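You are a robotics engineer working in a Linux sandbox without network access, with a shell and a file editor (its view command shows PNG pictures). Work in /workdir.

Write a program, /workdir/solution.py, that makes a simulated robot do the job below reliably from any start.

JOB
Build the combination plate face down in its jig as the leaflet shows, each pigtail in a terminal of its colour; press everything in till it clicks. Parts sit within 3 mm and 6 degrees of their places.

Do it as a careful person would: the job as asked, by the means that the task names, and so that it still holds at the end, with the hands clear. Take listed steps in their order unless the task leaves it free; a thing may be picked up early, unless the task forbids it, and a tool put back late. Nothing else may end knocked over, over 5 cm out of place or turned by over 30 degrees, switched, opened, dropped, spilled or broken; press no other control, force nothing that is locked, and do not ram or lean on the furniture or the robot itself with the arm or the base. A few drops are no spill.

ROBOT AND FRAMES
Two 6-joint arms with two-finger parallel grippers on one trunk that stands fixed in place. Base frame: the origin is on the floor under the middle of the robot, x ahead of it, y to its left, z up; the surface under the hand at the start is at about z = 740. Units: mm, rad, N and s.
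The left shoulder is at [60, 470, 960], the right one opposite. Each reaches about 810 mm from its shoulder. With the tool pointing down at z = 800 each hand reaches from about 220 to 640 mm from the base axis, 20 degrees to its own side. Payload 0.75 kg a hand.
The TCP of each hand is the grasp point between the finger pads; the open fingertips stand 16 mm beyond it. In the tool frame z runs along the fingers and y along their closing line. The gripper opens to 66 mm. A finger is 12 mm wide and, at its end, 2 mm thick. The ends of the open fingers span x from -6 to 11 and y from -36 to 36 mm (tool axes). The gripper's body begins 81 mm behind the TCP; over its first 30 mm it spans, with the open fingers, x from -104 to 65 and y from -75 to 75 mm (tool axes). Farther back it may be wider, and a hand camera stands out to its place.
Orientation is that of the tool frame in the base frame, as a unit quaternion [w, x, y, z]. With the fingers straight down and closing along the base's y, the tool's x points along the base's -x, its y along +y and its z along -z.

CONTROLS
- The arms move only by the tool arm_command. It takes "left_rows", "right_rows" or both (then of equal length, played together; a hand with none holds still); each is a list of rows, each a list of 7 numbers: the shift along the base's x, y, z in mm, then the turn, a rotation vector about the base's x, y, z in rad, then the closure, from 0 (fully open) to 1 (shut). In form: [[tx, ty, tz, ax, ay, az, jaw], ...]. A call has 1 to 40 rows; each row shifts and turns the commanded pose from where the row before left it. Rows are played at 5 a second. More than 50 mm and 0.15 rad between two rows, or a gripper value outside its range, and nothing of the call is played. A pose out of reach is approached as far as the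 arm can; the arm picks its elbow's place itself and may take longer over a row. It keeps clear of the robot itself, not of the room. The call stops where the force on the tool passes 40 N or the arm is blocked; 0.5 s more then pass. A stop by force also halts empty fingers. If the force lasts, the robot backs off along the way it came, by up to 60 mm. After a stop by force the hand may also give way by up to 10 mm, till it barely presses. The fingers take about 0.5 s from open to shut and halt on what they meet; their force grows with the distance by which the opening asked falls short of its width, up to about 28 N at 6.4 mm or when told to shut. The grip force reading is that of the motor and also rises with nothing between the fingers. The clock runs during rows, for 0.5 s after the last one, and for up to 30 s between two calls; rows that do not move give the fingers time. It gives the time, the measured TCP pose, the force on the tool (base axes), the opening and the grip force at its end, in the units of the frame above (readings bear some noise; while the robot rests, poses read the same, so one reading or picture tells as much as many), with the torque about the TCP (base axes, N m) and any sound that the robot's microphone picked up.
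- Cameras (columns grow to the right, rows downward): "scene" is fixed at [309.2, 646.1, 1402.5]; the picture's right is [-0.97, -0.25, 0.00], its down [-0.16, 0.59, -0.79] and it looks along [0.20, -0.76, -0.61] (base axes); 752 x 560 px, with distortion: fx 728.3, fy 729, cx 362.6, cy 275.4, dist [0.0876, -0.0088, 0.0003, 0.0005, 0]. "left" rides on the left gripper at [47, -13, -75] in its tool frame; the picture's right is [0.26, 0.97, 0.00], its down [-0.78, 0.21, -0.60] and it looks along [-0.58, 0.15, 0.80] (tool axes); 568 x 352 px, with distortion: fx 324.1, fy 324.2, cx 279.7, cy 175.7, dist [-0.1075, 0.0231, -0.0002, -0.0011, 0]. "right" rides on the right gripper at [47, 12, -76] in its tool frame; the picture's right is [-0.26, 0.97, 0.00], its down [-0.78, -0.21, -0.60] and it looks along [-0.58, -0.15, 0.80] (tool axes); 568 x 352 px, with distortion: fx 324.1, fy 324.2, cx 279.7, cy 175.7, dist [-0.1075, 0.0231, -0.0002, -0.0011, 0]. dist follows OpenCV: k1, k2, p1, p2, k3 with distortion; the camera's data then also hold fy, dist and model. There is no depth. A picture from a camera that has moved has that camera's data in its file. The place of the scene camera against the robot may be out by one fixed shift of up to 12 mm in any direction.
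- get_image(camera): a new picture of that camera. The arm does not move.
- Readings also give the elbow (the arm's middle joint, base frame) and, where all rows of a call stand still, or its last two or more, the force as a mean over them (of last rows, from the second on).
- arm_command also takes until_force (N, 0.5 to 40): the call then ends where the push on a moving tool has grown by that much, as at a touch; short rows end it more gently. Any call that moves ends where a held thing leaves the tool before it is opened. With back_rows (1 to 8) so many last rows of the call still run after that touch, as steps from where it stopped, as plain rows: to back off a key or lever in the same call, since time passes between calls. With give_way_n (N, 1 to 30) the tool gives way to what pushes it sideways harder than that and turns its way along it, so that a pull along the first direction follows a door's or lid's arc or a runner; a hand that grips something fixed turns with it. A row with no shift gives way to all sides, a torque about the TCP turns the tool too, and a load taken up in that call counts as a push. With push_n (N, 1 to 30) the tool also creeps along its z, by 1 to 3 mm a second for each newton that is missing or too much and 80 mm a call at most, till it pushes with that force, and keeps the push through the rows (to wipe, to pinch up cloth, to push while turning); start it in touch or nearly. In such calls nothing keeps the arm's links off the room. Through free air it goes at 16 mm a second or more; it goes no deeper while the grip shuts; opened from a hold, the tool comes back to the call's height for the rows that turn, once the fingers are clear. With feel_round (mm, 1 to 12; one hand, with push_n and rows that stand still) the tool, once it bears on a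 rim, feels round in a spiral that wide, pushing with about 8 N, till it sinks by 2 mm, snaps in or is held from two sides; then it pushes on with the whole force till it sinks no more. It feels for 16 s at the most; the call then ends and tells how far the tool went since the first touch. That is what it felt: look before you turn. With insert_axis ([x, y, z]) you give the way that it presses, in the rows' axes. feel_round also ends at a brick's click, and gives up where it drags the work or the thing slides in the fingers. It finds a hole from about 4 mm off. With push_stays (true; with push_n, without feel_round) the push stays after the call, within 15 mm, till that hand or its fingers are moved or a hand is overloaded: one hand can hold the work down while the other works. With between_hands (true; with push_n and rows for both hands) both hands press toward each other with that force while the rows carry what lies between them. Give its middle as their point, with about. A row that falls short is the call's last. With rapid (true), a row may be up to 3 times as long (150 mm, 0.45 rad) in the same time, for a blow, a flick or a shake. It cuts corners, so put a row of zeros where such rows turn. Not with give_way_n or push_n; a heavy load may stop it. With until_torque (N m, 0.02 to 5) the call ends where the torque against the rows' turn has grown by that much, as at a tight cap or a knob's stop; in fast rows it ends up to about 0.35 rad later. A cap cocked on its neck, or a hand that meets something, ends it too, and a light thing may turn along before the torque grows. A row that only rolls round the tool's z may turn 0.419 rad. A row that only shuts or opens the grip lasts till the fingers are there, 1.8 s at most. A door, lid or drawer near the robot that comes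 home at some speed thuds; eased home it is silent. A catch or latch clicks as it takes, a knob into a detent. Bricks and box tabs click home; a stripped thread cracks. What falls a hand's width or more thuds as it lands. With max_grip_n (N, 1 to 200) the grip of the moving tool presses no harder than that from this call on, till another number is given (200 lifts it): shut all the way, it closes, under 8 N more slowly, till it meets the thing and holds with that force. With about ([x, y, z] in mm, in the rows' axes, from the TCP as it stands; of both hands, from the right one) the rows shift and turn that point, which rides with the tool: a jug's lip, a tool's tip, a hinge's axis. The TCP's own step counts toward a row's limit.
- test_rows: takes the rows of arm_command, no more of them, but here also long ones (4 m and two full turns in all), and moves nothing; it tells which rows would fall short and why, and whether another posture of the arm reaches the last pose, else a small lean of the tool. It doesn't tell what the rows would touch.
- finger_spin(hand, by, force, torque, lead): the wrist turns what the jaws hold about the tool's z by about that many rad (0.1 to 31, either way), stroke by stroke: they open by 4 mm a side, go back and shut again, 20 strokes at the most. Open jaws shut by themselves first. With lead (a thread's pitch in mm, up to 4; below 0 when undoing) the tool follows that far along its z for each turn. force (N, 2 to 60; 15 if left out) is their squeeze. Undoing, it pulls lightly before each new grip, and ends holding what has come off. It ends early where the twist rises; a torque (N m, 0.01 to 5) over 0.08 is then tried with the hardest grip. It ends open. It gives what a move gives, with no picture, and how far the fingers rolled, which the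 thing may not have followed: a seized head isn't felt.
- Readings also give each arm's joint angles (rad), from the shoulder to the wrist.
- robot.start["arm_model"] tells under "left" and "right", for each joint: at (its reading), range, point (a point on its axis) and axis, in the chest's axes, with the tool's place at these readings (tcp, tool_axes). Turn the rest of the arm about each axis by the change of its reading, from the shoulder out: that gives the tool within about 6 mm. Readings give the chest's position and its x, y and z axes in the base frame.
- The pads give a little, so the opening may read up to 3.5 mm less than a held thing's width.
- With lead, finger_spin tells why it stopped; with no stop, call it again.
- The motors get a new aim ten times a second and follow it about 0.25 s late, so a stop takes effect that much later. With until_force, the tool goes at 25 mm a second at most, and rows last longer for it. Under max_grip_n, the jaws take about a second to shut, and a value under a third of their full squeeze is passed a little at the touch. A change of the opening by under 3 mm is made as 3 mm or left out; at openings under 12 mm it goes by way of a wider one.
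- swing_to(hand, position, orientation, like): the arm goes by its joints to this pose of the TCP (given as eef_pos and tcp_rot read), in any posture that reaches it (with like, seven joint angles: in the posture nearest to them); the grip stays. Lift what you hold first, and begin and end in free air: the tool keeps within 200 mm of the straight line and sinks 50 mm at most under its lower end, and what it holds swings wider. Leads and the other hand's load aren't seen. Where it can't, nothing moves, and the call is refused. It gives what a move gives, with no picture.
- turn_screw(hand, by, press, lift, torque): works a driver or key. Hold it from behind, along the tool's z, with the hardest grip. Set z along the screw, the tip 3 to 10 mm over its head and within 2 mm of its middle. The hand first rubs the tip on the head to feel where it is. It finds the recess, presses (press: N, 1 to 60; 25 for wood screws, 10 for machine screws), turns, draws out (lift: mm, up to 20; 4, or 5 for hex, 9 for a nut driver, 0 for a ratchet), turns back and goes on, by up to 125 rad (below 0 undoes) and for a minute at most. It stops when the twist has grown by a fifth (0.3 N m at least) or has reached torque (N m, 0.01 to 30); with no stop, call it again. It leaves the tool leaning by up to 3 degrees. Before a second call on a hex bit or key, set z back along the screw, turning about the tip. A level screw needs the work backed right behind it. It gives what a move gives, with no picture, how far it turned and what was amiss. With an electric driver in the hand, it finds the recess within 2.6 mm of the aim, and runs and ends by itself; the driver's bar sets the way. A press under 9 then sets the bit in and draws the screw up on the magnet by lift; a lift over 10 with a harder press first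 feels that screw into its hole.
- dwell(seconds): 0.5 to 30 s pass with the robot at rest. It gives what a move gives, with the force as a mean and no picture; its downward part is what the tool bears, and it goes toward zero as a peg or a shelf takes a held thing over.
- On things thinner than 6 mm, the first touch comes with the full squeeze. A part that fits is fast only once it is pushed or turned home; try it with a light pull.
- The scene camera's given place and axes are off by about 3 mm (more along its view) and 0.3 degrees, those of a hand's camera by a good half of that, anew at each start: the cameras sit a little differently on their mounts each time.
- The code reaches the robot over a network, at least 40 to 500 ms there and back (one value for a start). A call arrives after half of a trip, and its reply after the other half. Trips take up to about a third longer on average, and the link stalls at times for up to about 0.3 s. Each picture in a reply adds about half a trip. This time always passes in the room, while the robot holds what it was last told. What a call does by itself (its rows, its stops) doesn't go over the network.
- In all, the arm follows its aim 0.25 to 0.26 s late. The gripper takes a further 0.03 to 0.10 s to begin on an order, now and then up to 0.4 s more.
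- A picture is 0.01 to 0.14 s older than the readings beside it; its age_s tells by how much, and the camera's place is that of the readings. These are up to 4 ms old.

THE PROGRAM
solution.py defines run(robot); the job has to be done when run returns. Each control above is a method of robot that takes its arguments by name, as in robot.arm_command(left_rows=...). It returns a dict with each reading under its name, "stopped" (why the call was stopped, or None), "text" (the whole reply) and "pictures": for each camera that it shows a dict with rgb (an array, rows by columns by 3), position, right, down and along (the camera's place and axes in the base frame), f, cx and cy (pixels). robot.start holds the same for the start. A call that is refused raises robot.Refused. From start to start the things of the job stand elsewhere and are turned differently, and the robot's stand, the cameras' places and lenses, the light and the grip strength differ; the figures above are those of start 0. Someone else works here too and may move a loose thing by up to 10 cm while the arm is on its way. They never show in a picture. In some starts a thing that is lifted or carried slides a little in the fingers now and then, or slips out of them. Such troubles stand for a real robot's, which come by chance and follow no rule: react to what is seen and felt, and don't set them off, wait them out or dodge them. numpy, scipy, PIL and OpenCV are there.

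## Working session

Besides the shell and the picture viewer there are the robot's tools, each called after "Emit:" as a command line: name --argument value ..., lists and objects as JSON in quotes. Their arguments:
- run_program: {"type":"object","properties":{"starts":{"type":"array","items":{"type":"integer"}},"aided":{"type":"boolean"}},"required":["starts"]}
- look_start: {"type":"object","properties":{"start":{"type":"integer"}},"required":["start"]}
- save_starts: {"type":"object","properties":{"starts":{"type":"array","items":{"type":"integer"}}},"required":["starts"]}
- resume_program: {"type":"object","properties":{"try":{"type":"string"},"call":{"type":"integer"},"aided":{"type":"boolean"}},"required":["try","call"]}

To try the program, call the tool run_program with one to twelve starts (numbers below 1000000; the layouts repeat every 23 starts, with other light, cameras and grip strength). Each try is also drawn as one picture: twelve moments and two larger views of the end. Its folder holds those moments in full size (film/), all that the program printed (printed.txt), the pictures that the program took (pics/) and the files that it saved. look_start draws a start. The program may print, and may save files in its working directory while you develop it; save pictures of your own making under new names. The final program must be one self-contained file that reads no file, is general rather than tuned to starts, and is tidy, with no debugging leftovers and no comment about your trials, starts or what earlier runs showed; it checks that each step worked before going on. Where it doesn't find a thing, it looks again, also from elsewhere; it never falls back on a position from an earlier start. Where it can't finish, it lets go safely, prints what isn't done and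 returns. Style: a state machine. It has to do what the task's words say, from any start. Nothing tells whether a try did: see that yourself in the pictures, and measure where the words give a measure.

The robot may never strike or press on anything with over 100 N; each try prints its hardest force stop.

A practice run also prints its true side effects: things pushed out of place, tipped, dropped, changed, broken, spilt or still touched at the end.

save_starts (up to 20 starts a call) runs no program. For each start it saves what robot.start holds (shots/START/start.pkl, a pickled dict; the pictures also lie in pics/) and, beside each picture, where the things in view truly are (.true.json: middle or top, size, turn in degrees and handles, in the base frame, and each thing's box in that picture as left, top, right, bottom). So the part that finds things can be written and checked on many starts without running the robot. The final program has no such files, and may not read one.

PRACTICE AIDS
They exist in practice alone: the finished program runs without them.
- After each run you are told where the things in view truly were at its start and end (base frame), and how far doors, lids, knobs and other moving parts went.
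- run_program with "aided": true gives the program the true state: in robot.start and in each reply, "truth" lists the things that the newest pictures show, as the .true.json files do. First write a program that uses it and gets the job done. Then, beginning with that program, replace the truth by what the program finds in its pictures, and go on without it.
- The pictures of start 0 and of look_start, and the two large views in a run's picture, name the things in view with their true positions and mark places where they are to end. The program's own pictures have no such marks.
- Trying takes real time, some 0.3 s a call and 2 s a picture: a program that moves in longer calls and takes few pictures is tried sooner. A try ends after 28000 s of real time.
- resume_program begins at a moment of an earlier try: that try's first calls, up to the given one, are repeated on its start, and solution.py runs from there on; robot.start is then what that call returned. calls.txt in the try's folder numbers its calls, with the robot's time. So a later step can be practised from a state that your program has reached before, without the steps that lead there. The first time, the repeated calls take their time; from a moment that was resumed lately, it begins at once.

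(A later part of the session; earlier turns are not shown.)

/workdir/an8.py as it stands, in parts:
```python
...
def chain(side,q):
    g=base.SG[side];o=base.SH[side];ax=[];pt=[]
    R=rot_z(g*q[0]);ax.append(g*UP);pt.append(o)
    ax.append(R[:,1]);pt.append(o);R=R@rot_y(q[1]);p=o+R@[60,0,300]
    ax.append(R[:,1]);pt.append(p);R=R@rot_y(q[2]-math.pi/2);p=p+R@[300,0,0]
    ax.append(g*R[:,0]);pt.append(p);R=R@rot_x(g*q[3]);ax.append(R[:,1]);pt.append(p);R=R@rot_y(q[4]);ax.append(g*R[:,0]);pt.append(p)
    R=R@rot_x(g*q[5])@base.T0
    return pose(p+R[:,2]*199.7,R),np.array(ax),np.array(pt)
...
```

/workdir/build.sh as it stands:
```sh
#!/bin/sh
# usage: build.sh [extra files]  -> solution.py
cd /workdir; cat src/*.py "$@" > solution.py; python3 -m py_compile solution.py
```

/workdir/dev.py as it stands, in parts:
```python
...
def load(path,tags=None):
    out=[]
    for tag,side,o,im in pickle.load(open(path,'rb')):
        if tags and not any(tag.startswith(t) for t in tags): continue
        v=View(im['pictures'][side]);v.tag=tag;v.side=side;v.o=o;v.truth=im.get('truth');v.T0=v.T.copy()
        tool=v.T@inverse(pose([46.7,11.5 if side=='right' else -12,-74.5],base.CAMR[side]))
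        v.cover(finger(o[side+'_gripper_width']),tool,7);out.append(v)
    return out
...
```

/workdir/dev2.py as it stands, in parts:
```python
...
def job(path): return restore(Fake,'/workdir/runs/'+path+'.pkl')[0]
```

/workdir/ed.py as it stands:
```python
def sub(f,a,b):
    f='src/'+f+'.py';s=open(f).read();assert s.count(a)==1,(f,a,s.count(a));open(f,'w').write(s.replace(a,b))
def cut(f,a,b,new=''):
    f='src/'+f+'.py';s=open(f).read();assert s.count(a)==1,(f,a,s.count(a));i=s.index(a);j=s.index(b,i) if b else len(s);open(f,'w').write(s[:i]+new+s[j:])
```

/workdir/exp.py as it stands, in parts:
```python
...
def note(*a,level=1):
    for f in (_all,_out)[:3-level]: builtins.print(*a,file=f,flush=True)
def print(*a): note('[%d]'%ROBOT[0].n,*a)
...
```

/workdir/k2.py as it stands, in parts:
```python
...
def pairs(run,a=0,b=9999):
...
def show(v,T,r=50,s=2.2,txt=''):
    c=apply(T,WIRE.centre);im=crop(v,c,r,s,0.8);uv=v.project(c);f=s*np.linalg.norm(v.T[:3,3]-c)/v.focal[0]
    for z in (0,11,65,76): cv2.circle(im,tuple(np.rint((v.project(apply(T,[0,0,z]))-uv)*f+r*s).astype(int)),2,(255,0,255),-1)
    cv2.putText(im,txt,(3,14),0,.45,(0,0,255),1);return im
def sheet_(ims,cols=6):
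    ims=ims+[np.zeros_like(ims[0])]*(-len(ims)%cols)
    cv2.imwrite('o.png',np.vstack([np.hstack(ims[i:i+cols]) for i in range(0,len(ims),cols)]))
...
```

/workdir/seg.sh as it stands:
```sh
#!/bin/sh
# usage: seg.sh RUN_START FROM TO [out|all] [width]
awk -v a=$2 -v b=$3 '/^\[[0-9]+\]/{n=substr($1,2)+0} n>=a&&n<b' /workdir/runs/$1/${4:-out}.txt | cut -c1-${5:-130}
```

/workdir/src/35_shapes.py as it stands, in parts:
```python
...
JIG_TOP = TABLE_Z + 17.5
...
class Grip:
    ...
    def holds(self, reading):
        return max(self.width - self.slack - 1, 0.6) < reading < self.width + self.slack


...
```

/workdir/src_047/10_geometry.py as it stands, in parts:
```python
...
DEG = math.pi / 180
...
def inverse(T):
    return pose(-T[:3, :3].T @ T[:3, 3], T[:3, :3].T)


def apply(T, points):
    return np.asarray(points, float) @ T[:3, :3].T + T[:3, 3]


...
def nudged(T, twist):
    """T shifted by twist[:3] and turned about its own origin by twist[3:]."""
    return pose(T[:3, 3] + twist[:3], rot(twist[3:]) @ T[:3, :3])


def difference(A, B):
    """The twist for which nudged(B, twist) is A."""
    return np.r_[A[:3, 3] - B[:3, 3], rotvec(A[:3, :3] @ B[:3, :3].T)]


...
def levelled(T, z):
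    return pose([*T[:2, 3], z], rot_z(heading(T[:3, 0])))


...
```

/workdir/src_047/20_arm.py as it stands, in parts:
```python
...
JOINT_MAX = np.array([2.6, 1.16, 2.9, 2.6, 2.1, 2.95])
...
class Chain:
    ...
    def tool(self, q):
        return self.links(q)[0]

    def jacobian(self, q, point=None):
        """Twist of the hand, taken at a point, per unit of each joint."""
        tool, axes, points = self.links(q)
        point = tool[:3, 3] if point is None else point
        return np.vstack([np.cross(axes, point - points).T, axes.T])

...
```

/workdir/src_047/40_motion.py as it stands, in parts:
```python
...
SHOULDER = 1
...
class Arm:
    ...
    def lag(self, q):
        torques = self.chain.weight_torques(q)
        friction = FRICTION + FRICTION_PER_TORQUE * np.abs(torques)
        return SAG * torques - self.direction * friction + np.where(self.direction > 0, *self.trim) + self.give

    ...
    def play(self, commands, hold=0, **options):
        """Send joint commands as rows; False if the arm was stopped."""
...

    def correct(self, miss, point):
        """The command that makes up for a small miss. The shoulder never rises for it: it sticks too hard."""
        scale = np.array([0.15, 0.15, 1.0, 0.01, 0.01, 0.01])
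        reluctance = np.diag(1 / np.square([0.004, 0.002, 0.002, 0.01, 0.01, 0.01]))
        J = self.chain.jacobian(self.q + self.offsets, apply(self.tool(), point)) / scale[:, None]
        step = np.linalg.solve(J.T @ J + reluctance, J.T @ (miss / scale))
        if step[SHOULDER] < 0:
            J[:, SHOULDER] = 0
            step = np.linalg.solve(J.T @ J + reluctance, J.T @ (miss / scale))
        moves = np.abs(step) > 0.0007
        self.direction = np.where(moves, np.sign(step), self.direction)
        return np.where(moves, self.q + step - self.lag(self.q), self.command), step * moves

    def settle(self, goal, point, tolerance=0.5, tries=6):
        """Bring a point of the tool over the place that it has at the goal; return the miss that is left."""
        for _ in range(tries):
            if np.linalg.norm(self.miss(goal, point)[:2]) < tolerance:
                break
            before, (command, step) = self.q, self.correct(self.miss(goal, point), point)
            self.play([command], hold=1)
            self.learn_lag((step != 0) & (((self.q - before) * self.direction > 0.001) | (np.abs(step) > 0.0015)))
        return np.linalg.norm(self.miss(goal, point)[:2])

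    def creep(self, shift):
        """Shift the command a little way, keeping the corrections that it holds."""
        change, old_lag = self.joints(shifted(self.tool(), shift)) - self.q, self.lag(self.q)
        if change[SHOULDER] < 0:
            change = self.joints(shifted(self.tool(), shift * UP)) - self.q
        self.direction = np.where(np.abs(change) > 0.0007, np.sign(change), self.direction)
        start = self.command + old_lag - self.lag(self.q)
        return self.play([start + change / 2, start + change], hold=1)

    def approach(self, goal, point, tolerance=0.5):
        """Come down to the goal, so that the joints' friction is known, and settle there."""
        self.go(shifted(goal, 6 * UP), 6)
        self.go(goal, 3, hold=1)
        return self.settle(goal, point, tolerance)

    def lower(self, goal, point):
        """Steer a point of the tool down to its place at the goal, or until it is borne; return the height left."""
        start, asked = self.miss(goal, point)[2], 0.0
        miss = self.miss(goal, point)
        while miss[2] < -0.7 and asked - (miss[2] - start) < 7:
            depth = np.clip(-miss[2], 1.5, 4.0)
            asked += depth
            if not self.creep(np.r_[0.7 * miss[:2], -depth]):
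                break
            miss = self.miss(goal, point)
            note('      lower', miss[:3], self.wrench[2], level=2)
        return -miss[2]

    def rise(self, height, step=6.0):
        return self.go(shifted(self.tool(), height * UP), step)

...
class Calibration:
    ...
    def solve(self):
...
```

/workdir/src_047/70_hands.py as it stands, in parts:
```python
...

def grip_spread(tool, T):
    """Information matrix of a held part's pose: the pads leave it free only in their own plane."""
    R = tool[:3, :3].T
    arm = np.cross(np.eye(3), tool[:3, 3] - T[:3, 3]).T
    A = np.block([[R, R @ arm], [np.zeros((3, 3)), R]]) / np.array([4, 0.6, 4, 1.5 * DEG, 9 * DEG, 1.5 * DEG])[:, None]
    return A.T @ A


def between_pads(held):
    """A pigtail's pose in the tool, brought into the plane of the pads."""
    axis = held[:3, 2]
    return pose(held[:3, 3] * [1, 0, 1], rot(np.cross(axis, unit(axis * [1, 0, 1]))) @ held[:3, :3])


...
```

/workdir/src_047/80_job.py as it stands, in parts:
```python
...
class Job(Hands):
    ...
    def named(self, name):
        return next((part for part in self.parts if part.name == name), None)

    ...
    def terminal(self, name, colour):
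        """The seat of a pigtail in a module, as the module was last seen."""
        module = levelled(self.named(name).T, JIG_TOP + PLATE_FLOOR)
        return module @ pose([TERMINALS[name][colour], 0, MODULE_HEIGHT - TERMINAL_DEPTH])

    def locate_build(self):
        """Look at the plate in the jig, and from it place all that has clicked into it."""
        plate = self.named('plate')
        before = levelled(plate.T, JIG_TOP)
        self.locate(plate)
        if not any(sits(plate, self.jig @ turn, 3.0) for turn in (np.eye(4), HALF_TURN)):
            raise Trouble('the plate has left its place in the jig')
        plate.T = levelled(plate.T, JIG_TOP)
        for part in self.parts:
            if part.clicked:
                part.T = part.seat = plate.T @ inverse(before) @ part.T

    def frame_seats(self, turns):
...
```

```bash
cd /workdir && cat > m2.py <<'E'
import pickle,numpy as np,sys
np.set_printoptions(precision=1,suppress=True,linewidth=200)
L=pickle.load(open('runs/048_start16/moves.pkl','rb'))
SAG = np.array([0.0, 3.3, 2.0, 11.0, 8.0, 0.0])
# residual statistics by joint, by direction, for moved joints
R=[]
for p,e in zip(L,L[1:]):
    if e['tag'] in('travel','wait') or p['tag']=='travel': continue
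    R.append((((e['q']-e['c'])*1e3-SAG*e['tq']),((p['q']-p['c'])*1e3-SAG*p['tq']),(e['c']-p['c'])*1e3,(e['q']-e['q0'])*1e3,e['d'],p['d'],e['tq']))
res,res0,dc,dq,d,d0,tq=[np.array(x) for x in zip(*R)]
for j in range(5):
    print('joint',j,'tq',tq[:,j].mean().round(1))
    for name,m in (('still',np.abs(dc[:,j])<0.3),('same+',(d[:,j]>0)&(d0[:,j]>0)&(dc[:,j]>2)),('same-',(d[:,j]<0)&(d0[:,j]<0)&(dc[:,j]<-2)),('rev+',(d[:,j]>0)&(d0[:,j]<0)),('rev-',(d[:,j]<0)&(d0[:,j]>0))):
        if m.sum()>3: print('  %-6s n%3d dc %5.1f dq %5.1f +-%.1f res %5.1f +-%.1f  dres %5.1f +-%.1f'%(name,m.sum(),dc[m,j].mean(),dq[m,j].mean(),dq[m,j].std(),res[m,j].mean(),res[m,j].std(),(res-res0)[m,j].mean(),(res-res0)[m,j].std()))
E
python3 m2.py; grep -n "Trouble\|Step" runs/047_start8/out.txt | tail -22 | cut -c1-110;  grep -n "Trouble\|Step" runs/047_start17/out.txt | tail -16 | cut -c1-110
```

```text
joint 0 tq 0.0
  still  n562 dc   0.0 dq  -0.0 +-0.6 res   0.0 +-1.6  dres  -0.0 +-0.6
  rev+   n 32 dc   3.1 dq   0.9 +-1.3 res  -1.8 +-1.3  dres  -2.2 +-1.5
  rev-   n 36 dc  -3.0 dq  -0.7 +-0.9 res   2.1 +-1.0  dres   2.3 +-1.0
joint 1 tq 9.3
  still  n334 dc   0.0 dq   0.4 +-1.0 res -18.0 +-3.2  dres   0.4 +-1.0
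  same+  n272 dc   5.4 dq   4.8 +-3.6 res -21.5 +-3.6  dres  -0.6 +-3.4
joint 2 tq 3.9
  still  n395 dc  -0.0 dq  -0.0 +-3.4 res  -1.0 +-5.0  dres  -0.0 +-3.4
  same+  n140 dc   6.4 dq   6.8 +-6.9 res  -5.4 +-7.7  dres   0.4 +-6.5
  same-  n 15 dc  -4.9 dq  -4.2 +-4.6 res   0.4 +-6.7  dres   0.7 +-4.6
  rev+   n 22 dc   3.3 dq   2.0 +-5.6 res  -3.4 +-5.1  dres  -1.3 +-6.9
  rev-   n 29 dc  -5.0 dq  -5.1 +-5.8 res   0.2 +-5.5  dres  -0.2 +-7.9
joint 3 tq 0.0
  still  n433 dc  -0.0 dq   0.0 +-1.5 res  -0.3 +-3.1  dres   0.0 +-1.5
  rev+   n 58 dc   4.2 dq   3.1 +-3.6 res  -1.9 +-3.1  dres  -1.0 +-3.2
  rev-   n 58 dc  -4.3 dq  -2.2 +-3.3 res   1.6 +-2.8  dres   2.0 +-3.8
joint 4 tq 0.3
  still  n 95 dc   0.0 dq   0.3 +-3.0 res  -0.2 +-6.0  dres   0.3 +-3.0
  same+  n 19 dc   6.7 dq   4.0 +-4.2 res  -3.8 +-5.3  dres  -2.6 +-5.7
  same-  n189 dc  -9.2 dq -10.6 +-7.0 res   3.5 +-5.4  dres  -1.4 +-5.2
  rev+   n133 dc  14.3 dq   8.2 +-7.8 res  -4.2 +-5.3  dres  -6.0 +-6.0
  rev-   n127 dc -14.5 dq  -6.4 +-6.4 res   5.1 +-4.8  dres   8.1 +-6.0
161:[730] Step: fit module
189:[854] Step: fit module
190:[854] Step: read pigtails
192:[866] Step: fit pigtail
213:[975] Step: fit pigtail
235:[1089] Step: fit pigtail
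249:[1148] Step: fit pigtail
270:[1250] Step: fit pigtail
285:[1320] Step: fit pigtail
301:[1410] Step: fit pigtail
313:[1472] Trouble: the white pigtail has turned too far in the hand
314:[1474] Trouble: the white pigtail lies so in the hand that it cannot be placed
315:[1479] Step: fit pigtail
323:[1512] Trouble: the fingers missed the white pigtail
324:[1513] Step: fit pigtail
334:[1566] Trouble: the fingers missed the white pigtail
335:[1567] Step: fit pigtail
345:[1621] Trouble: the fingers missed the white pigtail
346:[1622] Step: fit pigtail
354:[1650] Trouble: the fingers missed the white pigtail
355:[1651] Step: fit pigtail
363:[1683] Trouble: the fingers missed the white pigtail
254:[1179] Step: fit pigtail
269:[1235] Step: fit pigtail
289:[1307] Step: fit pigtail
303:[1367] Step: fit pigtail
317:[1443] Trouble: the yellow pigtail was not seen well in the hand
319:[1453] Trouble: the yellow pigtail was not seen well in the hand
320:[1458] Step: fit pigtail
326:[1505] Trouble: no hand can take the yellow pigtail where it has to go
327:[1506] Step: fit pigtail
331:[1518] Trouble: no hand can take the yellow pigtail where it has to go
332:[1519] Step: fit pigtail
336:[1531] Trouble: no hand can take the yellow pigtail where it has to go
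337:[1532] Step: fit pigtail
341:[1544] Trouble: no hand can take the yellow pigtail where it has to go
342:[1545] Step: fit pigtail
346:[1557] Trouble: no hand can take the yellow pigtail where it has to go
```

```bash
cd /workdir && ./seg.sh 047_start8 1410 1513 all 120 | grep -v "anchor\|lower" | head -40; echo ------; ./seg.sh 047_start17 1367 1458 all 120 | grep -v "anchor" | tail -42
```

```text
[1410] Step: fit pigtail
  locate plate 0.93 n541 [539.2 -82.  762.8] moved [0.3 0.1 1.0 | 0.0 -0.1 0.3]
  sits plate [-0.5 -0.6 1.0 | 0.1 -0.1 -0.1]
  locate white pigtail 0.80 n54 [ 561.  -283.5  789.1] moved [-0.3 0.2 1.4 | 0.2 0.6 -0.3]
  move right cost 0.6 width 3.5 own 0.45 lean [8, 10] True [ 530. -105.  780.]
  hover 0.77 n28 [-0.2 0.3 -0.0 | 0.2 -0.3 -0.0]
  take miss 1.6 left 0.0 [-0.2 0.5 0.0 | 0.3 -0.1 0.1]
    width 2.0 of 3.5
      truth 1445 arm_command white pigtail [560.0, -283.0, 811.0] 2
      truth 1446 arm_command white pigtail [528.0, -106.0, 891.0] 1
  held 0.59 n63 [-24.7 -13.2 -1.0 | -9.4 17.4 1.1] dist 209 face 1.00
      truth 1452 arm_command white pigtail [545.0, -96.0, 853.0] 21
      truth 1453 arm_command white pigtail [544.0, -96.0, 848.0] 22
      truth 1454 arm_command white pigtail [542.0, -98.0, 844.0] 20
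  held 0.40 n67 [-4.0 -5.7 2.0 | 2.2 -4.0 0.6] dist 216 face 0.99
      truth 1457 arm_command white pigtail [546.0, -92.0, 843.0] 16
      truth 1458 arm_command white pigtail [549.0, -90.0, 840.0] 16
      truth 1459 arm_command white pigtail [547.0, -92.0, 837.0] 16
  held 0.38 n70 [-21.8 -16.5 9.1 | -11.5 14.3 -0.8] dist 217 face 0.99
      truth 1463 arm_command white pigtail [561.0, -80.0, 856.0] 35
      truth 1464 arm_command white pigtail [562.0, -80.0, 850.0] 36
      truth 1465 arm_command white pigtail [559.0, -82.0, 845.0] 34
  held 0.46 n45 [-17.4 -22.4 8.8 | -14.8 11.4 -0.8] dist 218 face 0.99
[1472] Trouble: the white pigtail has turned too far in the hand
      truth 1474 arm_command white pigtail [560.0, -83.0, 867.0] 35
[1474] Trouble: the white pigtail lies so in the hand that it cannot be placed
      truth 1475 arm_command white pigtail [562.0, -81.0, 848.0] 35
      truth 1477 arm_command white pigtail [651.0, -100.0, 742.0] 90
[1479] Step: fit pigtail
  locate plate 0.93 n536 [539.2 -82.1 762.6] moved [-0.3 -0.2 0.8 | 0.2 -0.1 -0.3]
  sits plate [-0.5 -0.7 0.8 | 0.2 -0.0 -0.1]
  locate white pigtail 0.56 n76 [ 521.5 -125.5  837.7] moved [-5.8 -8.9 -5.5 | -0.7 6.5 -2.4]
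  move right cost 0.9 width 3.5 own 0.3 lean [1, 25] True [ 529. -105.  780.]
  hover 0.32 n42 [1.5 -0.2 0.0 | 0.2 -0.3 0.1]
  take miss 0.0 left -0.7 [0.7 0.5 -0.7 | -0.2 -0.2 -0.2]
    width 0.0 of 3.5
[1512] Trouble: the fingers missed the white pigtail
------
      lower [-0.25 -0.23  0.12] 2.1
  take miss 0.4 left -0.1 [0.2 0.2 -0.1 | -0.0 -0.2 0.2]
    width 2.1 of 3.5
      truth 1400 arm_command yellow pigtail [545.0, -264.0, 811.0] 1
      truth 1401 arm_command yellow pigtail [503.0, -57.0, 892.0] 1
  held 0.74 n27 [0.1 0.7 -1.4 | -0.1 -0.1 -0.1] dist 248 face 0.92
      truth 1407 arm_command yellow pigtail [506.0, -54.0, 846.0] 0
      truth 1408 arm_command yellow pigtail [506.0, -54.0, 840.0] 0
      truth 1412 arm_command yellow pigtail [502.0, -56.0, 836.0] 1
      truth 1413 arm_command yellow pigtail [505.0, -53.0, 837.0] 0
      truth 1416 get_image yellow pigtail [504.0, -56.0, 837.0] 1
  held 0.70 n24 [-0.8 -0.3 -0.9 | -1.0 0.2 0.0] dist 274 face 0.92
  enter miss 0.4 [-0.4 -0.0 15.3 | -0.6 0.8 0.1]
      truth 1423 arm_command yellow pigtail [505.0, -56.0, 831.0] 1
      lower [ 0.65  0.85 -6.33] 0.6
      lower [-0.04  0.19 -4.91] 2.0
      lower [-1.76 -1.19 -4.86] 5.7
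      truth 1426 arm_command yellow pigtail [508.0, -53.0, 830.0] 1
      lower [-2.82 -2.27 -4.91] 7.9
  entered left 8.9 [2.8 2.3 8.9 | -0.1 0.5 -0.1] 7.9
      truth 1427 arm_command yellow pigtail [507.0, -57.0, 830.0] 5
    press 4 [1.0 -1.4 7.9 | -0.5 1.1 -0.0] 13.8 []
    press 7 [0.3 -3.4 7.4 | -0.7 1.4 -0.0] 13.9 []
    press 10 [1.2 -3.4 6.9 | -0.7 1.2 -0.0] 20.0 []
      truth 1430 arm_command yellow pigtail [507.0, -61.0, 829.0] 12
    press 13 [1.1 -5.3 4.6 | -0.7 1.4 -0.0] 18.4 []
    press 15 [1.5 -5.6 3.6 | -0.6 1.4 -0.0] 21.4 []
      truth 1432 arm_command yellow pigtail [508.0, -68.0, 827.0] 23
    press 17 [1.2 -8.7 -4.1 | -0.8 1.7 -0.0] 18.2 []
  pressed 19 Fz 18 [ 8.9  7.9  7.4  6.9  4.6  3.6 -4.1] []
      truth 1433 arm_command yellow pigtail [506.0, -76.0, 819.0] 47
      truth 1435 arm_command yellow pigtail [504.0, -78.0, 845.0] 47
      truth 1438 arm_command yellow pigtail [505.0, -68.0, 924.0] 49
      truth 1439 swing_to yellow pigtail [504.0, -67.0, 907.0] 49
  held 0.12 n23 [2.0 6.6 1.6 | 3.8 -0.8 0.4] dist 205 face 0.98
[1443] Trouble: the yellow pigtail was not seen well in the hand
      truth 1445 arm_command yellow pigtail [503.0, -67.0, 934.0] 49
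      truth 1448 arm_command yellow pigtail [540.0, -204.0, 875.0] 49
  held 0.06 n17 [10.0 4.8 2.4 | 4.9 -8.7 0.1] dist 206 face 0.89
[1453] Trouble: the yellow pigtail was not seen well in the hand
      truth 1454 arm_command yellow pigtail [541.0, -204.0, 813.0] 50
      truth 1456 arm_command yellow pigtail [543.0, -205.0, 764.0] 90
```

```bash
cd /workdir && cat ws.sh; cat dev2.py; cat k2.py; cat src/57_wire.py
```

```text
#!/bin/sh
# wire insertion summary: ws.sh 039
for d in /workdir/runs/$1_start*; do echo -n "${d##*/}: "; awk '/Step: fit pigtail/{p=1} p&&/locate .* pigtail/{c=substr($2,1,3)} p&&/entered left/{l=$3} p&&/pressed/{s=($0~/snap/)?"":" FAIL"; printf "%s(l%s F%s%s) ", c,l,$2,s}' $d/out.txt; echo; done
from dev import *
_n=note
exec(open('exp.py').read().replace("_out=open('out.txt','w');_all=open('all.txt','w')","_out=_all=None").replace("_log=open('log.pkl','wb')",""))
print=builtins.print
def note(*a,level=1): print(*a)
import dev;dev.note=note
class Fake:
    start=None;Refused=Exception
def job(path): return restore(Fake,'/workdir/runs/'+path+'.pkl')[0]
from dev2 import *
import os,time
def pairs(run,a=0,b=9999):
    cks=sorted(int(f[2:-4]) for f in os.listdir('runs/'+run) if f.startswith('ck'));last=None;J=None
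    for d in records('runs/%s/log.pkl'%run):
        if d['tag'].startswith('held') and 'pig' in d['tag'] and a<=d['n']<=b:
            if last is not None and last['n']==d['n']:
                ck=max(c for c in cks if c<=d['n'])
                if J is None or J[0]!=ck: J=(ck,job('%s/ck%d'%(run,ck)),True)
                yield J[1],mkview(last),mkview(d),J[2]
                J=J[:2]+(False,)
            last=d
def show(v,T,r=50,s=2.2,txt=''):
    c=apply(T,WIRE.centre);im=crop(v,c,r,s,0.8);uv=v.project(c);f=s*np.linalg.norm(v.T[:3,3]-c)/v.focal[0]
    for z in (0,11,65,76): cv2.circle(im,tuple(np.rint((v.project(apply(T,[0,0,z]))-uv)*f+r*s).astype(int)),2,(255,0,255),-1)
    cv2.putText(im,txt,(3,14),0,.45,(0,0,255),1);return im
def sheet_(ims,cols=6):
    ims=ims+[np.zeros_like(ims[0])]*(-len(ims)%cols)
    cv2.imwrite('o.png',np.vstack([np.hstack(ims[i:i+cols]) for i in range(0,len(ims),cols)]))
if __name__=='__main__':
    ims=[]
    for J,w,o,first in pairs(sys.argv[1],int(sys.argv[2]),int(sys.argv[3])):
        tool=o.d['tool'];name=o.tag[5:];part=J.named(name)
        if first: held=inverse(tool)@o.d['P']
        g=tool@held;t0=time.time()
        f=fit_wire([w,o],name.split()[0],g,grip_spread(tool,g))
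        held=inverse(tool)@f.T;ax=held[:3,2];p=held[:3,3]+ax*42;old=inverse(tool)@o.d['P']
        print(o.d['n'],name[:3],'%.2f n%d'%(f.support,f.count),p.round(1),'%.1f %.1f'%(math.degrees(math.atan2(ax[0],-ax[2])),math.degrees(math.asin(ax[1]))),'old',(old[:3,3]+old[:3,2]*42).round(1),'%.1f'%math.degrees(math.atan2(old[0,2],-old[2,2])),'face %.2f'%abs(unit((f.T[:3,3]-w.T[:3,3])*[1,1,0])@tool[:3,1]),'%.1fs'%(time.time()-t0))
        ims.append(show(w,f.T,txt=str(o.d['n'])))
    sheet_(ims)


# ---------------------------------------------------------------------------
# Finding a pigtail by its colours: it is too thin to be found by its edges alone.
# ---------------------------------------------------------------------------

COPPER_TONE, LYING_COPPER_TONE = (-0.5, 0.57, -0.4), (0.05, 0.45, -0.2)
LYING_TONES = {'blue': (0.2, -0.9, 0.45), 'green': (-0.2, -0.65, -0.15), 'red': (-0.8, 1.3, 0.3),
               'black': (-1.4, 0.1, 0.05), 'brown': (-0.9, 0.65, -0.35),
               'yellow': (0.4, 0.25, -1.2), 'white': (0.45, 0.15, 0.05)}
TONE_WEIGHTS = np.array([0.5, 1, 1], np.float32)
STATIONS = np.arange(1.0, WIRE_LENGTH, 2)
PAST_ENDS = np.r_[-STATIONS[:6], WIRE_LENGTH + STATIONS[:6]]


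def is_bare(stations):
    return np.abs(np.abs(stations - WIRE_LENGTH / 2) - (WIRE_LENGTH - BARE_END) / 2) < BARE_END / 2


@functools.lru_cache(maxsize=40)
def wire_tones(view):
    return ((view.tones(0.4) - table_tone(view)) * TONE_WEIGHTS).astype(np.float32)


def wire_likeness(view, tones, colour, feet, axes, stations=STATIONS):
    """For each station of each pigtail: how much of a stripe of its colour shows there, and how much could show.

    From afar the stripe is blurred, and its tone is mixed with that of the ground beside it.
    """
    into, bare, upright = inverse(view.T), is_bare(stations)[:, None], np.abs(axes[:, 2, None, None])
    pure = (upright * np.where(bare, COPPER_TONE, WIRE_TONES[colour])
            + (1 - upright) * np.where(bare, LYING_COPPER_TONE, LYING_TONES[colour])) * TONE_WEIGHTS
    feet, axes = apply(into, feet), axes @ into[:3, :3].T
    centres = feet[:, None] + stations[:, None] * axes[:, None]
    depth = np.maximum(centres[..., 2], 20)
    across = unit(np.cross(axes, feet))[:, None] * np.where(bare, 2.6, 3.3) * np.maximum(depth / 270, 1)[..., None]
    uv = view.pixels(np.stack([centres, centres - across, centres + across, centres + axes[:, None]]))
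    middle, left, right = sample(tones, uv[:3])
    stripe = np.minimum(np.square(middle - left).sum(-1), np.square(middle - right).sum(-1))
    shown, wanted = middle - (left + right) / 2, pure - (left + right) / 2
    share = np.clip((shown * wanted).sum(-1) / (np.square(wanted).sum(-1) + 1e-6), np.clip(160 / depth, 0.4, 1), 1)
    match = np.exp(-np.square(shown / share[..., None] - wanted).sum(-1) / 0.25)
    seen = view.is_free(uv[0]) * (depth > 20) * np.linalg.norm(uv[3] - uv[0], axis=-1) / 1.5
    return seen * match * stripe / (stripe + 0.02 * share), seen


def fit_wire(views, colour, guess, prior, others=()):
    """The pose near guess at which a pigtail of this colour shows best, by a random search that narrows."""
    pictures = [(view, wire_tones(view)) for view in views]
    random, covariance = np.random.default_rng(0), np.linalg.inv(prior)
    twists = np.zeros((50, 6))
    for width, children in ((1.5, 120), (0.8, 40), (0.4, 20), (0.2, 20), (0.1, 20), (0.05, 10)):
        parents = np.repeat(twists, children, 0)
        twists = np.vstack([twists, parents + width * random.multivariate_normal(np.zeros(6), covariance, len(parents))])
        feet, axes = guess[:3, 3] + twists[:, :3], Rotation.from_rotvec(twists[:, 3:]).apply(guess[:3, 2].copy())
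        likeness, seen = sum(np.sum(wire_likeness(*picture, colour, feet, axes), -1) for picture in pictures)
        strain = ((twists @ prior) * twists).sum(1)
        best = np.argsort(np.sqrt(strain) + 0.05 * strain + 0.15 * seen - likeness)[:50]
        twists = twists[best]
    T = nudged(guess, twists[:10].mean(0))
    along = np.r_[T[:3, 2], 0, 0, 0] / 0.2
    fit = fit_shape(views, WIRE.shape, T, spread(0.7, 1.0) + np.outer(along, along), others, (2, 1.5, 1.5))
    return Fit(fit.T, fit.information, likeness[best[0]] / max(seen[best[0]], 1), seen[best[0]])


def wire_pose(foot, axis):
    """The pose of a pigtail that isn't upright, with its y axis level."""
    level = unit(np.cross(UP, axis))
    return pose(foot, np.c_[np.cross(level, axis), level, axis])


def wire_merit(views, colour, feet, axes):
    """How well pigtails show as a whole. Unlike other stripes, they have bare ends and don't go on past them."""
    merit = runs_on = 0
    for view in views:
        tones = wire_tones(view)
        likeness, seen = wire_likeness(view, tones, colour, feet, axes)
        merit += ((likeness - 0.25 * seen) * (1 + is_bare(STATIONS))).sum(1)
        runs_on += wire_likeness(view, tones, colour, feet, axes, PAST_ENDS)[0].reshape(len(feet), 2, -1).sum(2)
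    return merit - 4 * runs_on.max(1)


def wire_guesses(view, colour, count=4, draws=8000):
    """Poses of a fallen pigtail that would explain the stripes of its colour in one view."""
    tones, random = wire_tones(view), np.random.default_rng(0)
    around = np.stack([ndimage.median_filter(tones[..., k], 11) for k in range(3)], -1)
    shown, wanted = tones - around, LYING_TONES[colour] * TONE_WEIGHTS - around
    alike = np.maximum((shown * unit(wanted)).sum(-1), 0) ** 2 / (np.square(shown).sum(-1) + 0.02)
    chance = (view.free * alike).ravel() ** 6 + 1e-12
    rows, columns = np.unravel_index(random.choice(chance.size, draws, p=chance / chance.sum()), alike.shape)
    points = view.on_level(np.c_[columns, rows], TABLE_Z + random.uniform(2, 30, (draws, 1)))
    axes = unit(random.normal(size=(draws, 3)) * [1, 1, 0.2])
    feet = points - axes * random.uniform(BARE_END, WIRE_LENGTH - BARE_END, (draws, 1))
    merit, guesses = np.where(np.abs(points[:, 0] - 470) < 280, wire_merit([view], colour, feet, axes), -np.inf), []
    for _ in range(count):
        best = np.argmax(merit)
        guesses += [wire_pose(feet[best], axes[best])] if merit[best] > 0.5 else []
        merit[np.linalg.norm(points - points[best], axis=1) < 40] = -np.inf
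    return guesses


def spot_wires(views, colour, others):
    """Where a fallen pigtail of a colour may lie, as pairs of a merit and a pose."""
    found = []
    for T in itertools.chain(*(wire_guesses(view, colour) for view in views)):
        near = clearest(views, apply(T, WIRE.centre), 4)
        for width in (10, 7, 4):
            T = fit_wire(near, colour, T, spread(width, 1.5 * width), others).T
            merit = wire_merit(near, colour, T[None, :3, 3], T[None, :3, 2])[0]
            if merit < 0:
                break
        lower_end = apply(T, np.outer([0, WIRE_LENGTH], UP))[:, 2].min() - TABLE_Z
        note('    wire', apply(T, WIRE.centre).round(), '%.0f merit %.1f' % (lower_end, merit), level=2)
        if -5 < lower_end < 60:
            found.append((merit - max(lower_end - 22, 0) / 2, T))
    return found
```

```bash
cd /workdir && cat > k12.py <<'E'
from k2 import *
ims=[]
for run,a,b in (('047_start8',1410,1472),('047_start17',1367,1444)):
    for J,w,o,first in list(pairs(run,a,b))[:3]:
        ims.append(show(w,o.d['P'],r=62,s=2.6,txt=run[4:]+' '+str(o.d['n'])))
sheet_(ims,3)
E
python3 k12.py
```

```text
(no output)
```

View /workdir/o.png

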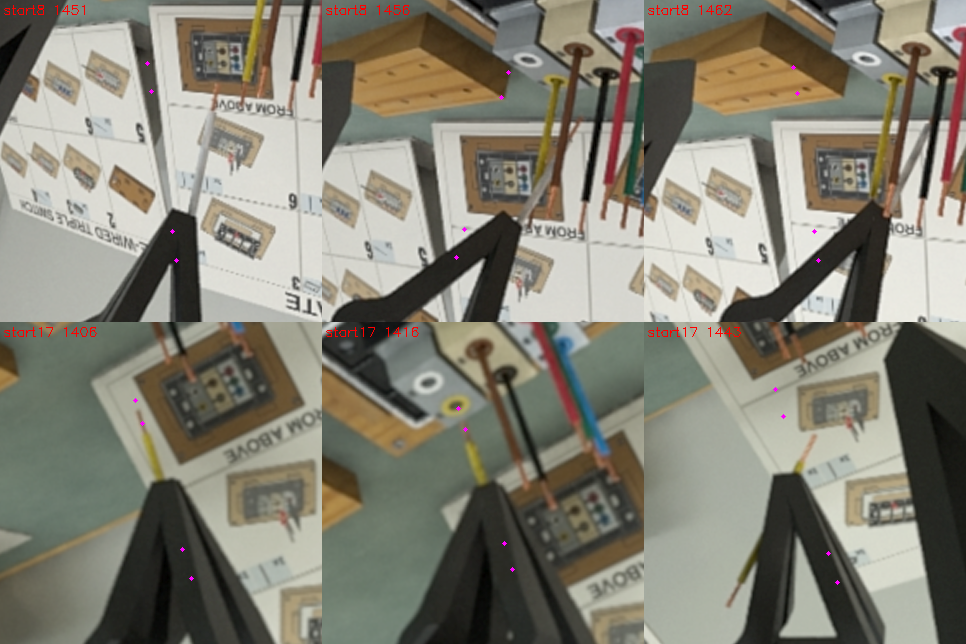

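```bash
cd /workdir && ls runs/047_start17 | grep -v "^ck"; grep "truth.*module" runs/047_start17/all.txt | tail -3; ./seg.sh 047_start17 1367 1420 all 120 | grep "anchor\|locate\|sits\|move"; ./ws.sh 047 | cut -c1-230; cat > q.py <<'E'
from dev2 import *
J=job('047_start17/ck1458');print(J.terminal('bell push','yellow')[:3,3],J.named('bell push').T[:3,3],J.jig[:3,3])
J=job('047_start17/ck1367');print(J.terminal('bell push','yellow')[:3,3],J.named('bell push').T[:3,3])
E
python3 q.py
```

```text
all.txt
calls.txt
film
film.png
log.pkl
out.txt
pics
printed.txt
solution.py
      truth 819 arm_command grey bell push module [489.0, -55.0, 778.0] 0
      truth 820 arm_command grey bell push module [489.0, -55.0, 775.0] 0
      truth 1282 arm_command cream switch module [491.0, -30.0, 775.0] 1
  locate plate 0.84 n596 [490.6 -33.  762.9] moved [1.6 -1.5 1.1 | 0.0 0.1 1.0]
  sits plate [0.6 -0.4 1.1 | -0.0 0.2 -0.1]
  locate yellow pigtail 0.79 n56 [ 545.5 -266.7  788.3] moved [-0.4 -0.0 -0.2 | -0.3 0.3 -0.3]
  move right cost 0.4 width 3.5 own 0.0 lean [17, 15] True [504. -59. 780.]
    anchor left 0.80 n119 [-3.4 1.7 -0.7 | -0.0 -0.0 -0.0]
    anchor right 0.58 n57 [0.5 1.7 0.1 | -0.0 0.0 -0.0]
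    anchor left 0.79 n121 [-0.2 0.1 -0.0 | 0.0 -0.0 -0.0]
    anchor right 0.45 n251 [-0.9 0.2 -0.2 | 0.0 0.0 -0.0]
    anchor left 0.74 n148 [-3.4 2.6 -1.3 | -0.0 -0.0 -0.0]
    anchor right 0.71 n17 [-0.9 2.2 0.1 | -0.0 -0.0 0.0]
047_start13: blu(l4.1 F13) gre(l4.1 F10) red(l12.5 F15) bla(l4.3 F10) bro(l1.7 F10) yel(l3.1 F13) whi(l2.5 F10) 
047_start14: blu(l2.6 F10) gre(l3.0 F13) red(l4.4 F13) bla(l3.2 F13) bro(l4.4 F13) yel(l4.0 F10) whi(l3.6 F13) 
047_start15: blu(l12.3 F7 FAIL) blu(l13.8 F7 FAIL) blu(l2.6 F13) gre(l17.8 F13) red(l6.8 F13) bla(l11.3 F7 FAIL) bla(l0.9 F13) bro(l4.5 F13) yel(l2.8 F15) whi(l10.1 F7 FAIL) whi(l9.2 F19 FAIL) whi(l3.9 F15) 
047_start16: blu(l28.7 F13 FAIL) blu(l12.5 F7 FAIL) blu(l34.8 F7 FAIL) blu(l4.3 F13) gre(l13.3 F7 FAIL) gre(l13.5 F7 FAIL) gre(l13.0 F7 FAIL) 
047_start17: blu(l11.0 F7 FAIL) blu(l12.9 F7 FAIL) blu(l14.3 F15) gre(l11.2 F7 FAIL) gre(l3.6 F13) red(l4.6 F13) bla(l13.8 F7 FAIL) bla(l4.1 F13) bro(l3.5 F13) yel(l8.9 F19 FAIL) 
047_start18: blu(l4.7 F13) gre(l13.6 F13) red(l12.8 F7 FAIL) red(l10.9 F7 FAIL) red(l11.8 F7 FAIL) red(l4.8 F13) bla(l4.2 F13) bro(l3.9 F13) yel(l19.7 F7 FAIL) yel(l13.3 F7 FAIL) yel(l3.2 F10 FAIL) yel(l9.8 F7 FAIL) yel(l4.3 F10) 
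047_start19: blu(l10.8 F15) gre(l16.2 F13) red(l7.9 F13) bla(l3.5 F10) bro(l4.1 F10) yel(l13.3 F7 FAIL) yel(l11.3 F7 FAIL) yel(l3.1 F13) whi(l9.8 F7 FAIL) whi(l1.0 F10) 
047_start4: blu(l4.6 F15) gre(l3.4 F10) red(l2.7 F15) bla(l3.7 F13) bro(l2.6 F13) yel(l12.6 F13) whi(l6.5 F21 FAIL) whi(l4.2 F7 FAIL) whi(l3.8 F10 FAIL) whi(l4.3 F15) 
047_start6: blu(l9.4 F17) gre(l3.3 F13) red(l3.3 F17) bla(l17.8 F13) bro(l9.9 F10) yel(l11.8 F10) whi(l11.1 F7 FAIL) whi(l7.0 F7) 
047_start8: blu(l10.9 F21 FAIL) blu(l16.3 F13) gre(l12.0 F7 FAIL) gre(l9.2 F10) red(l12.4 F10) bla(l11.2 F7 FAIL) bla(l2.1 F13) bro(l3.3 F13) yel(l12.4 F13) 
[503.78 -58.65 780.5 ] [493.78 -58.84 759.5 ] [490.07 -32.59 757.43]
[499.65 -56.06 780.5 ] [489.65 -55.92 759.5 ]
```

```bash
cd /workdir && cat ed.py && cat src/30_vision.py | sed -n 1,75p && for d in runs/047_start*; do awk '/Step: fit pigtail/{p=1;f=1} p&&f&&/  held/{printf "%s ", $6; f=0}' $d/out.txt; echo; done; grep -h -A2000 "Step: fit pigtail" runs/047_start13/all.txt | grep "anchor" | head -16 | cut -c1-50 | paste - -
```

```text
def sub(f,a,b):
    f='src/'+f+'.py';s=open(f).read();assert s.count(a)==1,(f,a,s.count(a));open(f,'w').write(s.replace(a,b))
def cut(f,a,b,new=''):
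    f='src/'+f+'.py';s=open(f).read();assert s.count(a)==1,(f,a,s.count(a));i=s.index(a);j=s.index(b,i) if b else len(s);open(f,'w').write(s[:i]+new+s[j:])


# ---------------------------------------------------------------------------
# Pictures, and fitting a shape's edges to them.
# ---------------------------------------------------------------------------

OPPONENT = np.array([[0.33, 0.34, 0.33], [0.9, -0.9, 0.0], [0.35, 0.35, -0.7]], np.float32)
GRADIENT_STEPS = 32


def sample(image, uv):
    """The image, interpolated at an array of pixel positions."""
    uv = np.asarray(uv, np.float32)
    flat = uv.reshape(-1, 2)
    flat = np.vstack([flat, np.zeros((-len(flat) % 256, 2), np.float32)]).reshape(-1, 256, 2)
    values = cv2.remap(image, flat, None, cv2.INTER_LINEAR, borderMode=cv2.BORDER_REPLICATE)
    values = values.reshape((-1,) + image.shape[2:])[:uv.size // 2]
    return values.reshape(uv.shape[:-1] + image.shape[2:])


class View:
    """One picture, with its camera's lens and pose."""

    def __init__(self, picture):
        self.rgb = np.asarray(picture['rgb'], np.uint8)
        self.focal = np.array([picture['f'], picture.get('fy', picture['f'])])
        self.centre = np.array([picture['cx'], picture['cy']])
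        self.dist = np.array(picture.get('dist', [0] * 5), float)
        axes = np.array([picture['right'], picture['down'], picture['along']], float).T
        self.T = pose(picture['position'], Rotation.from_matrix(axes).as_matrix())
        self.size = np.array(self.rgb.shape[1::-1])
        self.free = np.zeros(self.rgb.shape[:2], np.uint8)
        self.free[3:-3, 3:-3] = 1
        level = np.percentile(self.rgb[::4, ::4, 1], 70)
        smooth = cv2.GaussianBlur(self.rgb.astype(np.float32), (0, 0), 0.7) @ OPPONENT.T * (150 / max(level, 30))
        self.dx, self.dy = (np.rint(cv2.Sobel(smooth, -1, *order, scale=GRADIENT_STEPS / 8)).astype(np.int16)
                            for order in ((1, 0), (0, 1)))

    def tones(self, blur=1.0):
        """For each pixel its brightness, redness and blueness, as logarithms."""
        r, g, b = np.moveaxis(np.log(cv2.GaussianBlur(self.rgb.astype(np.float32), (0, 0), blur) + 4), -1, 0)
        return np.stack([g, r - g, b - g], -1)

    def pixels(self, local):
        """Pixel positions of points given in the camera's frame."""
        xy = local[..., :2] / np.maximum(local[..., 2:], 1.0)
        xy = np.clip(xy, -3, 3)
        k1, k2, p1, p2, k3 = self.dist
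        x, y = xy[..., 0], xy[..., 1]
        r2 = np.minimum(x * x + y * y, 2.0)
        radial = 1 + r2 * (k1 + r2 * (k2 + r2 * k3))
        bent = np.stack([x * radial + 2 * p1 * x * y + p2 * (r2 + 2 * x * x),
                         y * radial + 2 * p2 * x * y + p1 * (r2 + 2 * y * y)], -1)
        return bent * self.focal + self.centre

    def project(self, points):
        return self.pixels(apply(inverse(self.T), points))

    def rays(self, uv):
        K = np.array([[self.focal[0], 0, self.centre[0]], [0, self.focal[1], self.centre[1]], [0, 0, 1]])
        xy = cv2.undistortPoints(np.asarray(uv, float).reshape(-1, 1, 2), K, self.dist).reshape(-1, 2)
        return unit(np.c_[xy, np.ones(len(xy))]) @ self.T[:3, :3].T

    def on_level(self, uv, z):
        rays = self.rays(uv)
        return self.T[:3, 3] + rays * ((z - self.T[2, 3]) / np.minimum(rays[:, 2:], -1e-3))

    def is_free(self, uv):
        ij = np.clip(np.rint(uv), 0, self.size - 1).astype(int)
        return self.free[ij[..., 1], ij[..., 0]] > 0

    def silhouette(self, solids, T):
        mask = np.zeros_like(self.free)
        to_camera = inverse(self.T) @ T
        for solid in solids:
1.1 -1.9 -1.5 0.1 3.1 -0.9 -2.6 
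-0.1 2.3 0.2 1.5 1.1 1.5 -0.8 
1.1 2.5 2.3 -1.1 -0.3 1.6 -0.6 2.2 -1.7 -1.8 
-4.3 0.3 0.2 1.4 
-0.6 -18.3 1.7 -0.1 1.1 0.1 -1.4 
-0.7 1.3 1.2 3.2 2.7 2.2 4.5 -0.3 -0.9 
1.2 1.8 -4.2 1.6 2.8 0.7 -1.2 
0.5 0.5 2.1 1.8 0.4 2.2 -4.4 -0.8 
1.5 1.1 -0.9 -9.8 1.9 1.6 -0.1 
-1.9 -1.0 0.2 2.6 1.2 -5.1 -1.0 
    anchor right 0.86 n237 [-2.2 1.0 -0.3 | 0.0 0.	    anchor left 0.00 n0 [0.0 0.0 0.0 | 0.0 0.0 0.0
    anchor right 0.88 n225 [0.1 0.1 -0.1 | 0.0 0.0	    anchor left 0.00 n0 [0.0 0.0 0.0 | 0.0 0.0 0.0
    anchor left 0.82 n216 [-3.1 3.4 -0.9 | -0.0 -0	    anchor right 0.00 n0 [0.0 0.0 0.0 | 0.0 0.0 0.
    anchor left 0.77 n217 [-0.1 0.0 -0.0 | -0.0 -0	    anchor right 0.37 n16 [-0.9 -0.1 -0.2 | -0.0 -
    anchor right 0.80 n136 [-0.9 0.7 0.2 | -0.0 -0	    anchor left 0.00 n0 [0.0 0.0 0.0 | 0.0 0.0 0.0
    anchor right 0.77 n138 [0.0 0.1 0.0 | -0.0 -0.	    anchor left 0.81 n186 [-1.4 1.4 -0.2 | 0.0 0.0
    anchor left 0.86 n119 [-0.6 -0.4 -0.1 | -0.0 0	    anchor right 0.00 n0 [0.0 0.0 0.0 | 0.0 0.0 0.
    anchor left 0.83 n117 [-0.0 -0.2 -0.1 | -0.0 0	    anchor right 0.76 n27 [1.0 -0.4 0.1 | 0.0 0.0 
```

```bash
cd /workdir && cat > q.py <<'E'
from ed import *
sub('80_job','''        plate.T = levelled(plate.T, JIG_TOP)
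        for part in self.parts:
            if part.clicked:
                part.T = part.seat = plate.T @ inverse(before) @ part.T
''','''        plate.T = plate.seat = nudged(before, 0.6 * difference(levelled(plate.T, JIG_TOP), before))
        for part in self.parts:
            if part.clicked and part is not plate:
                part.T = part.seat = plate.T @ inverse(before) @ part.T
''')
cut('40_motion','    def correct(self, miss, point):','    def settle(','''    def step_for(self, miss, point, slack, freedom):
        """The joint steps that make up for a small miss. The shoulder never rises for it: it sticks too hard.

        slack is how much height may be missed, and freedom how readily the shoulder and the elbow are used.
        """
        scale = np.array([0.15, 0.15, slack, 0.01, 0.01, 0.01])
        reluctance = np.diag(1 / np.square([0.004, *freedom, 0.01, 0.01, 0.01]))
        J = self.chain.jacobian(self.q + self.offsets, apply(self.tool(), point)) / scale[:, None]
        step = np.linalg.solve(J.T @ J + reluctance, J.T @ (miss / scale))
        if step[SHOULDER] < 0:
            J[:, SHOULDER] = 0
            step = np.linalg.solve(J.T @ J + reluctance, J.T @ (miss / scale))
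        step *= np.abs(step) > 0.0007
        self.direction = np.where(step, np.sign(step), self.direction)
        return step

    def correct(self, miss, point):
        """The command that makes up for a small miss, and the joint steps that it is meant to bring."""
        step = self.step_for(miss, point, 1.0, (0.002, 0.002))
        return np.where(step, self.q + step - self.lag(self.q), self.command), step

''')
cut('40_motion','    def creep(self, shift):','    def approach(','''    def creep(self, shift, point):
        """Shift a point of the tool a little way, keeping the corrections that the command holds."""
        old_lag = self.lag(self.q)
        step = self.step_for(np.r_[shift, np.zeros(3)], point, 0.3, (0.02, 0.0005))
        if self.q[SHOULDER] + step[SHOULDER] > JOINT_MAX[SHOULDER] + 0.03:
            step = self.step_for(np.r_[shift, np.zeros(3)], point, 0.3, (0.0005, 0.02))
        start = self.command + old_lag - self.lag(self.q)
        return self.play([start + step / 2, start + step], hold=1)

''')
cut('40_motion','        start, asked = self.miss(goal, point)[2], 0.0','    def rise(','''        miss, free = self.miss(goal, point), min(self.wrench[2], 5.0)
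        start, asked = miss[2], 0.0
        while miss[2] < -0.7 and asked - (miss[2] - start) < (6 if self.wrench[2] > free + 4 else 13):
            depth = np.clip(-miss[2], 1.5, 4.0)
            asked += depth
            if not self.creep(np.r_[0.55 * miss[:2], -depth], point):
                break
            miss = self.miss(goal, point)
            note('      lower', miss[:3], self.wrench[2], level=2)
        return -miss[2]

''')
E
python3 q.py; grep -n "creep\|\.correct(" src/*.py; cat > q.py <<'E'
import pickle,numpy as np
L=pickle.load(open('runs/048_start16/moves.pkl','rb'))
out=[];w0=None
for p,e in zip(L,L[1:]):
    if e['tag'] in 'AB':
        if p['tag'] not in 'AB': w0=p['w'][2]
        out.append((w0,e['w'][2]))
o=np.array(out);print(np.percentile(o[:,0],[0,5,50,95,100]),np.percentile(o[:,1],[0,5,50,95,100]),np.percentile(o[:,1]-o[:,0],[0,5,50,95,99,100]))
E
python3 q.py
```

```text
src/40_motion.py:145:            before, (command, step) = self.q, self.correct(self.miss(goal, point), point)
src/40_motion.py:150:    def creep(self, shift, point):
src/40_motion.py:172:            if not self.creep(np.r_[0.55 * miss[:2], -depth], point):
src/40_motion.py:189:            end = self.correct(np.r_[(over - at)[:2], np.zeros(4)], point)[0]
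[-1.2 -0.3  1.   2.9  3. ] [-1.1    0.095  2.1    3.2    4.   ] [-3.1   -1.405  0.9    3.005  3.562  4.1  ]
```

```bash
cd /workdir && cat > q.py <<'E'
from ed import *
sub('40_motion','''        if self.q[SHOULDER] + step[SHOULDER] > JOINT_MAX[SHOULDER] + 0.03:
            step = self.step_for(np.r_[shift, np.zeros(3)], point, 0.3, (0.0005, 0.02))
''','')
cut('70_hands','def grip_spread(tool, T):','def between_pads','''def grip_spread(tool, T, slide=4.0, turn=9.0):
    """Information matrix of a held part's pose: the pads leave it free only in their own plane."""
    R = tool[:3, :3].T
    arm = np.cross(np.eye(3), tool[:3, 3] - T[:3, 3]).T
    widths = np.array([slide, 0.6, slide, 1.5 * DEG, turn * DEG, 1.5 * DEG])
    A = np.block([[R, R @ arm], [np.zeros((3, 3)), R]]) / widths[:, None]
    return A.T @ A


''')
E
python3 q.py; ./build.sh exp.py; cat dev.py | head -30; cat > k13.py <<'E'
from k2 import *
import glob
for run in sorted(glob.glob('runs/047_start*')):
    run=run[5:];s=''
    for J,w,o,first in pairs(run):
        if not first and o.d['n'] not in (1443,): continue
        tool=o.d['tool'];name=o.tag[5:];c=name.split()[0]
        # prior guess: undo the logged twist
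        line=[l for l in open('runs/%s/out.txt'%run) if l.startswith('  held')]
        if not hasattr(J,'x'): pass
        s+=' %d'%o.d['n']
    print(run,s)
E
echo
```

```text
import glob,pickle,json,sys
src=''.join(open(f).read() for f in sorted(glob.glob('/workdir/src/*.py')))
exec(compile(src,'sol','exec'))
def note(*a,level=1): print(*a)
def keep(*a,**k): pass
def twist(A,B): return '[%.1f %.1f %.1f | %.1f %.1f %.1f]'%tuple(difference(A,B)*[1,1,1,57.3,57.3,57.3])
from sheet import sheet
np.set_printoptions(precision=2,suppress=True,linewidth=200)
def draw(view,items,scale=3,crop=True,gamma=1.0,pad=25,others=()):
    im=(255*(np.clip(view.rgb[:,:,::-1],0,255)/255)**gamma).astype(np.uint8)
    im=cv2.resize(im,None,fx=scale,fy=scale,interpolation=cv2.INTER_CUBIC);all_=[]
    cols=[(0,0,255),(255,0,0),(255,0,255),(0,160,0),(0,255,255),(255,255,0)]
    for k,(shape,T) in enumerate(items):
        e=Edges(view,shape,T,[o for j,o in enumerate(items) if j!=k]+list(others))
        if not len(e): continue
        uv=e.project(T)[0];all_.append(uv)
        for u in uv: cv2.circle(im,tuple(np.rint(((u+.5)*scale-.5)*4).astype(int)),4 if scale>=2 else 2,cols[k%6],-1,cv2.LINE_AA,2)
    if crop and all_:
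        uv=np.vstack(all_);a=np.maximum(uv.min(0)-pad,0)*scale;b=(uv.max(0)+pad)*scale
        im=im[int(a[1]):int(b[1]),int(a[0]):int(b[0])]
    return im
import base
def load(path,tags=None):
    out=[]
    for tag,side,o,im in pickle.load(open(path,'rb')):
        if tags and not any(tag.startswith(t) for t in tags): continue
        v=View(im['pictures'][side]);v.tag=tag;v.side=side;v.o=o;v.truth=im.get('truth');v.T0=v.T.copy()
        tool=v.T@inverse(pose([46.7,11.5 if side=='right' else -12,-74.5],base.CAMR[side]))
        v.cover(finger(o[side+'_gripper_width']),tool,7);out.append(v)
    return out
```

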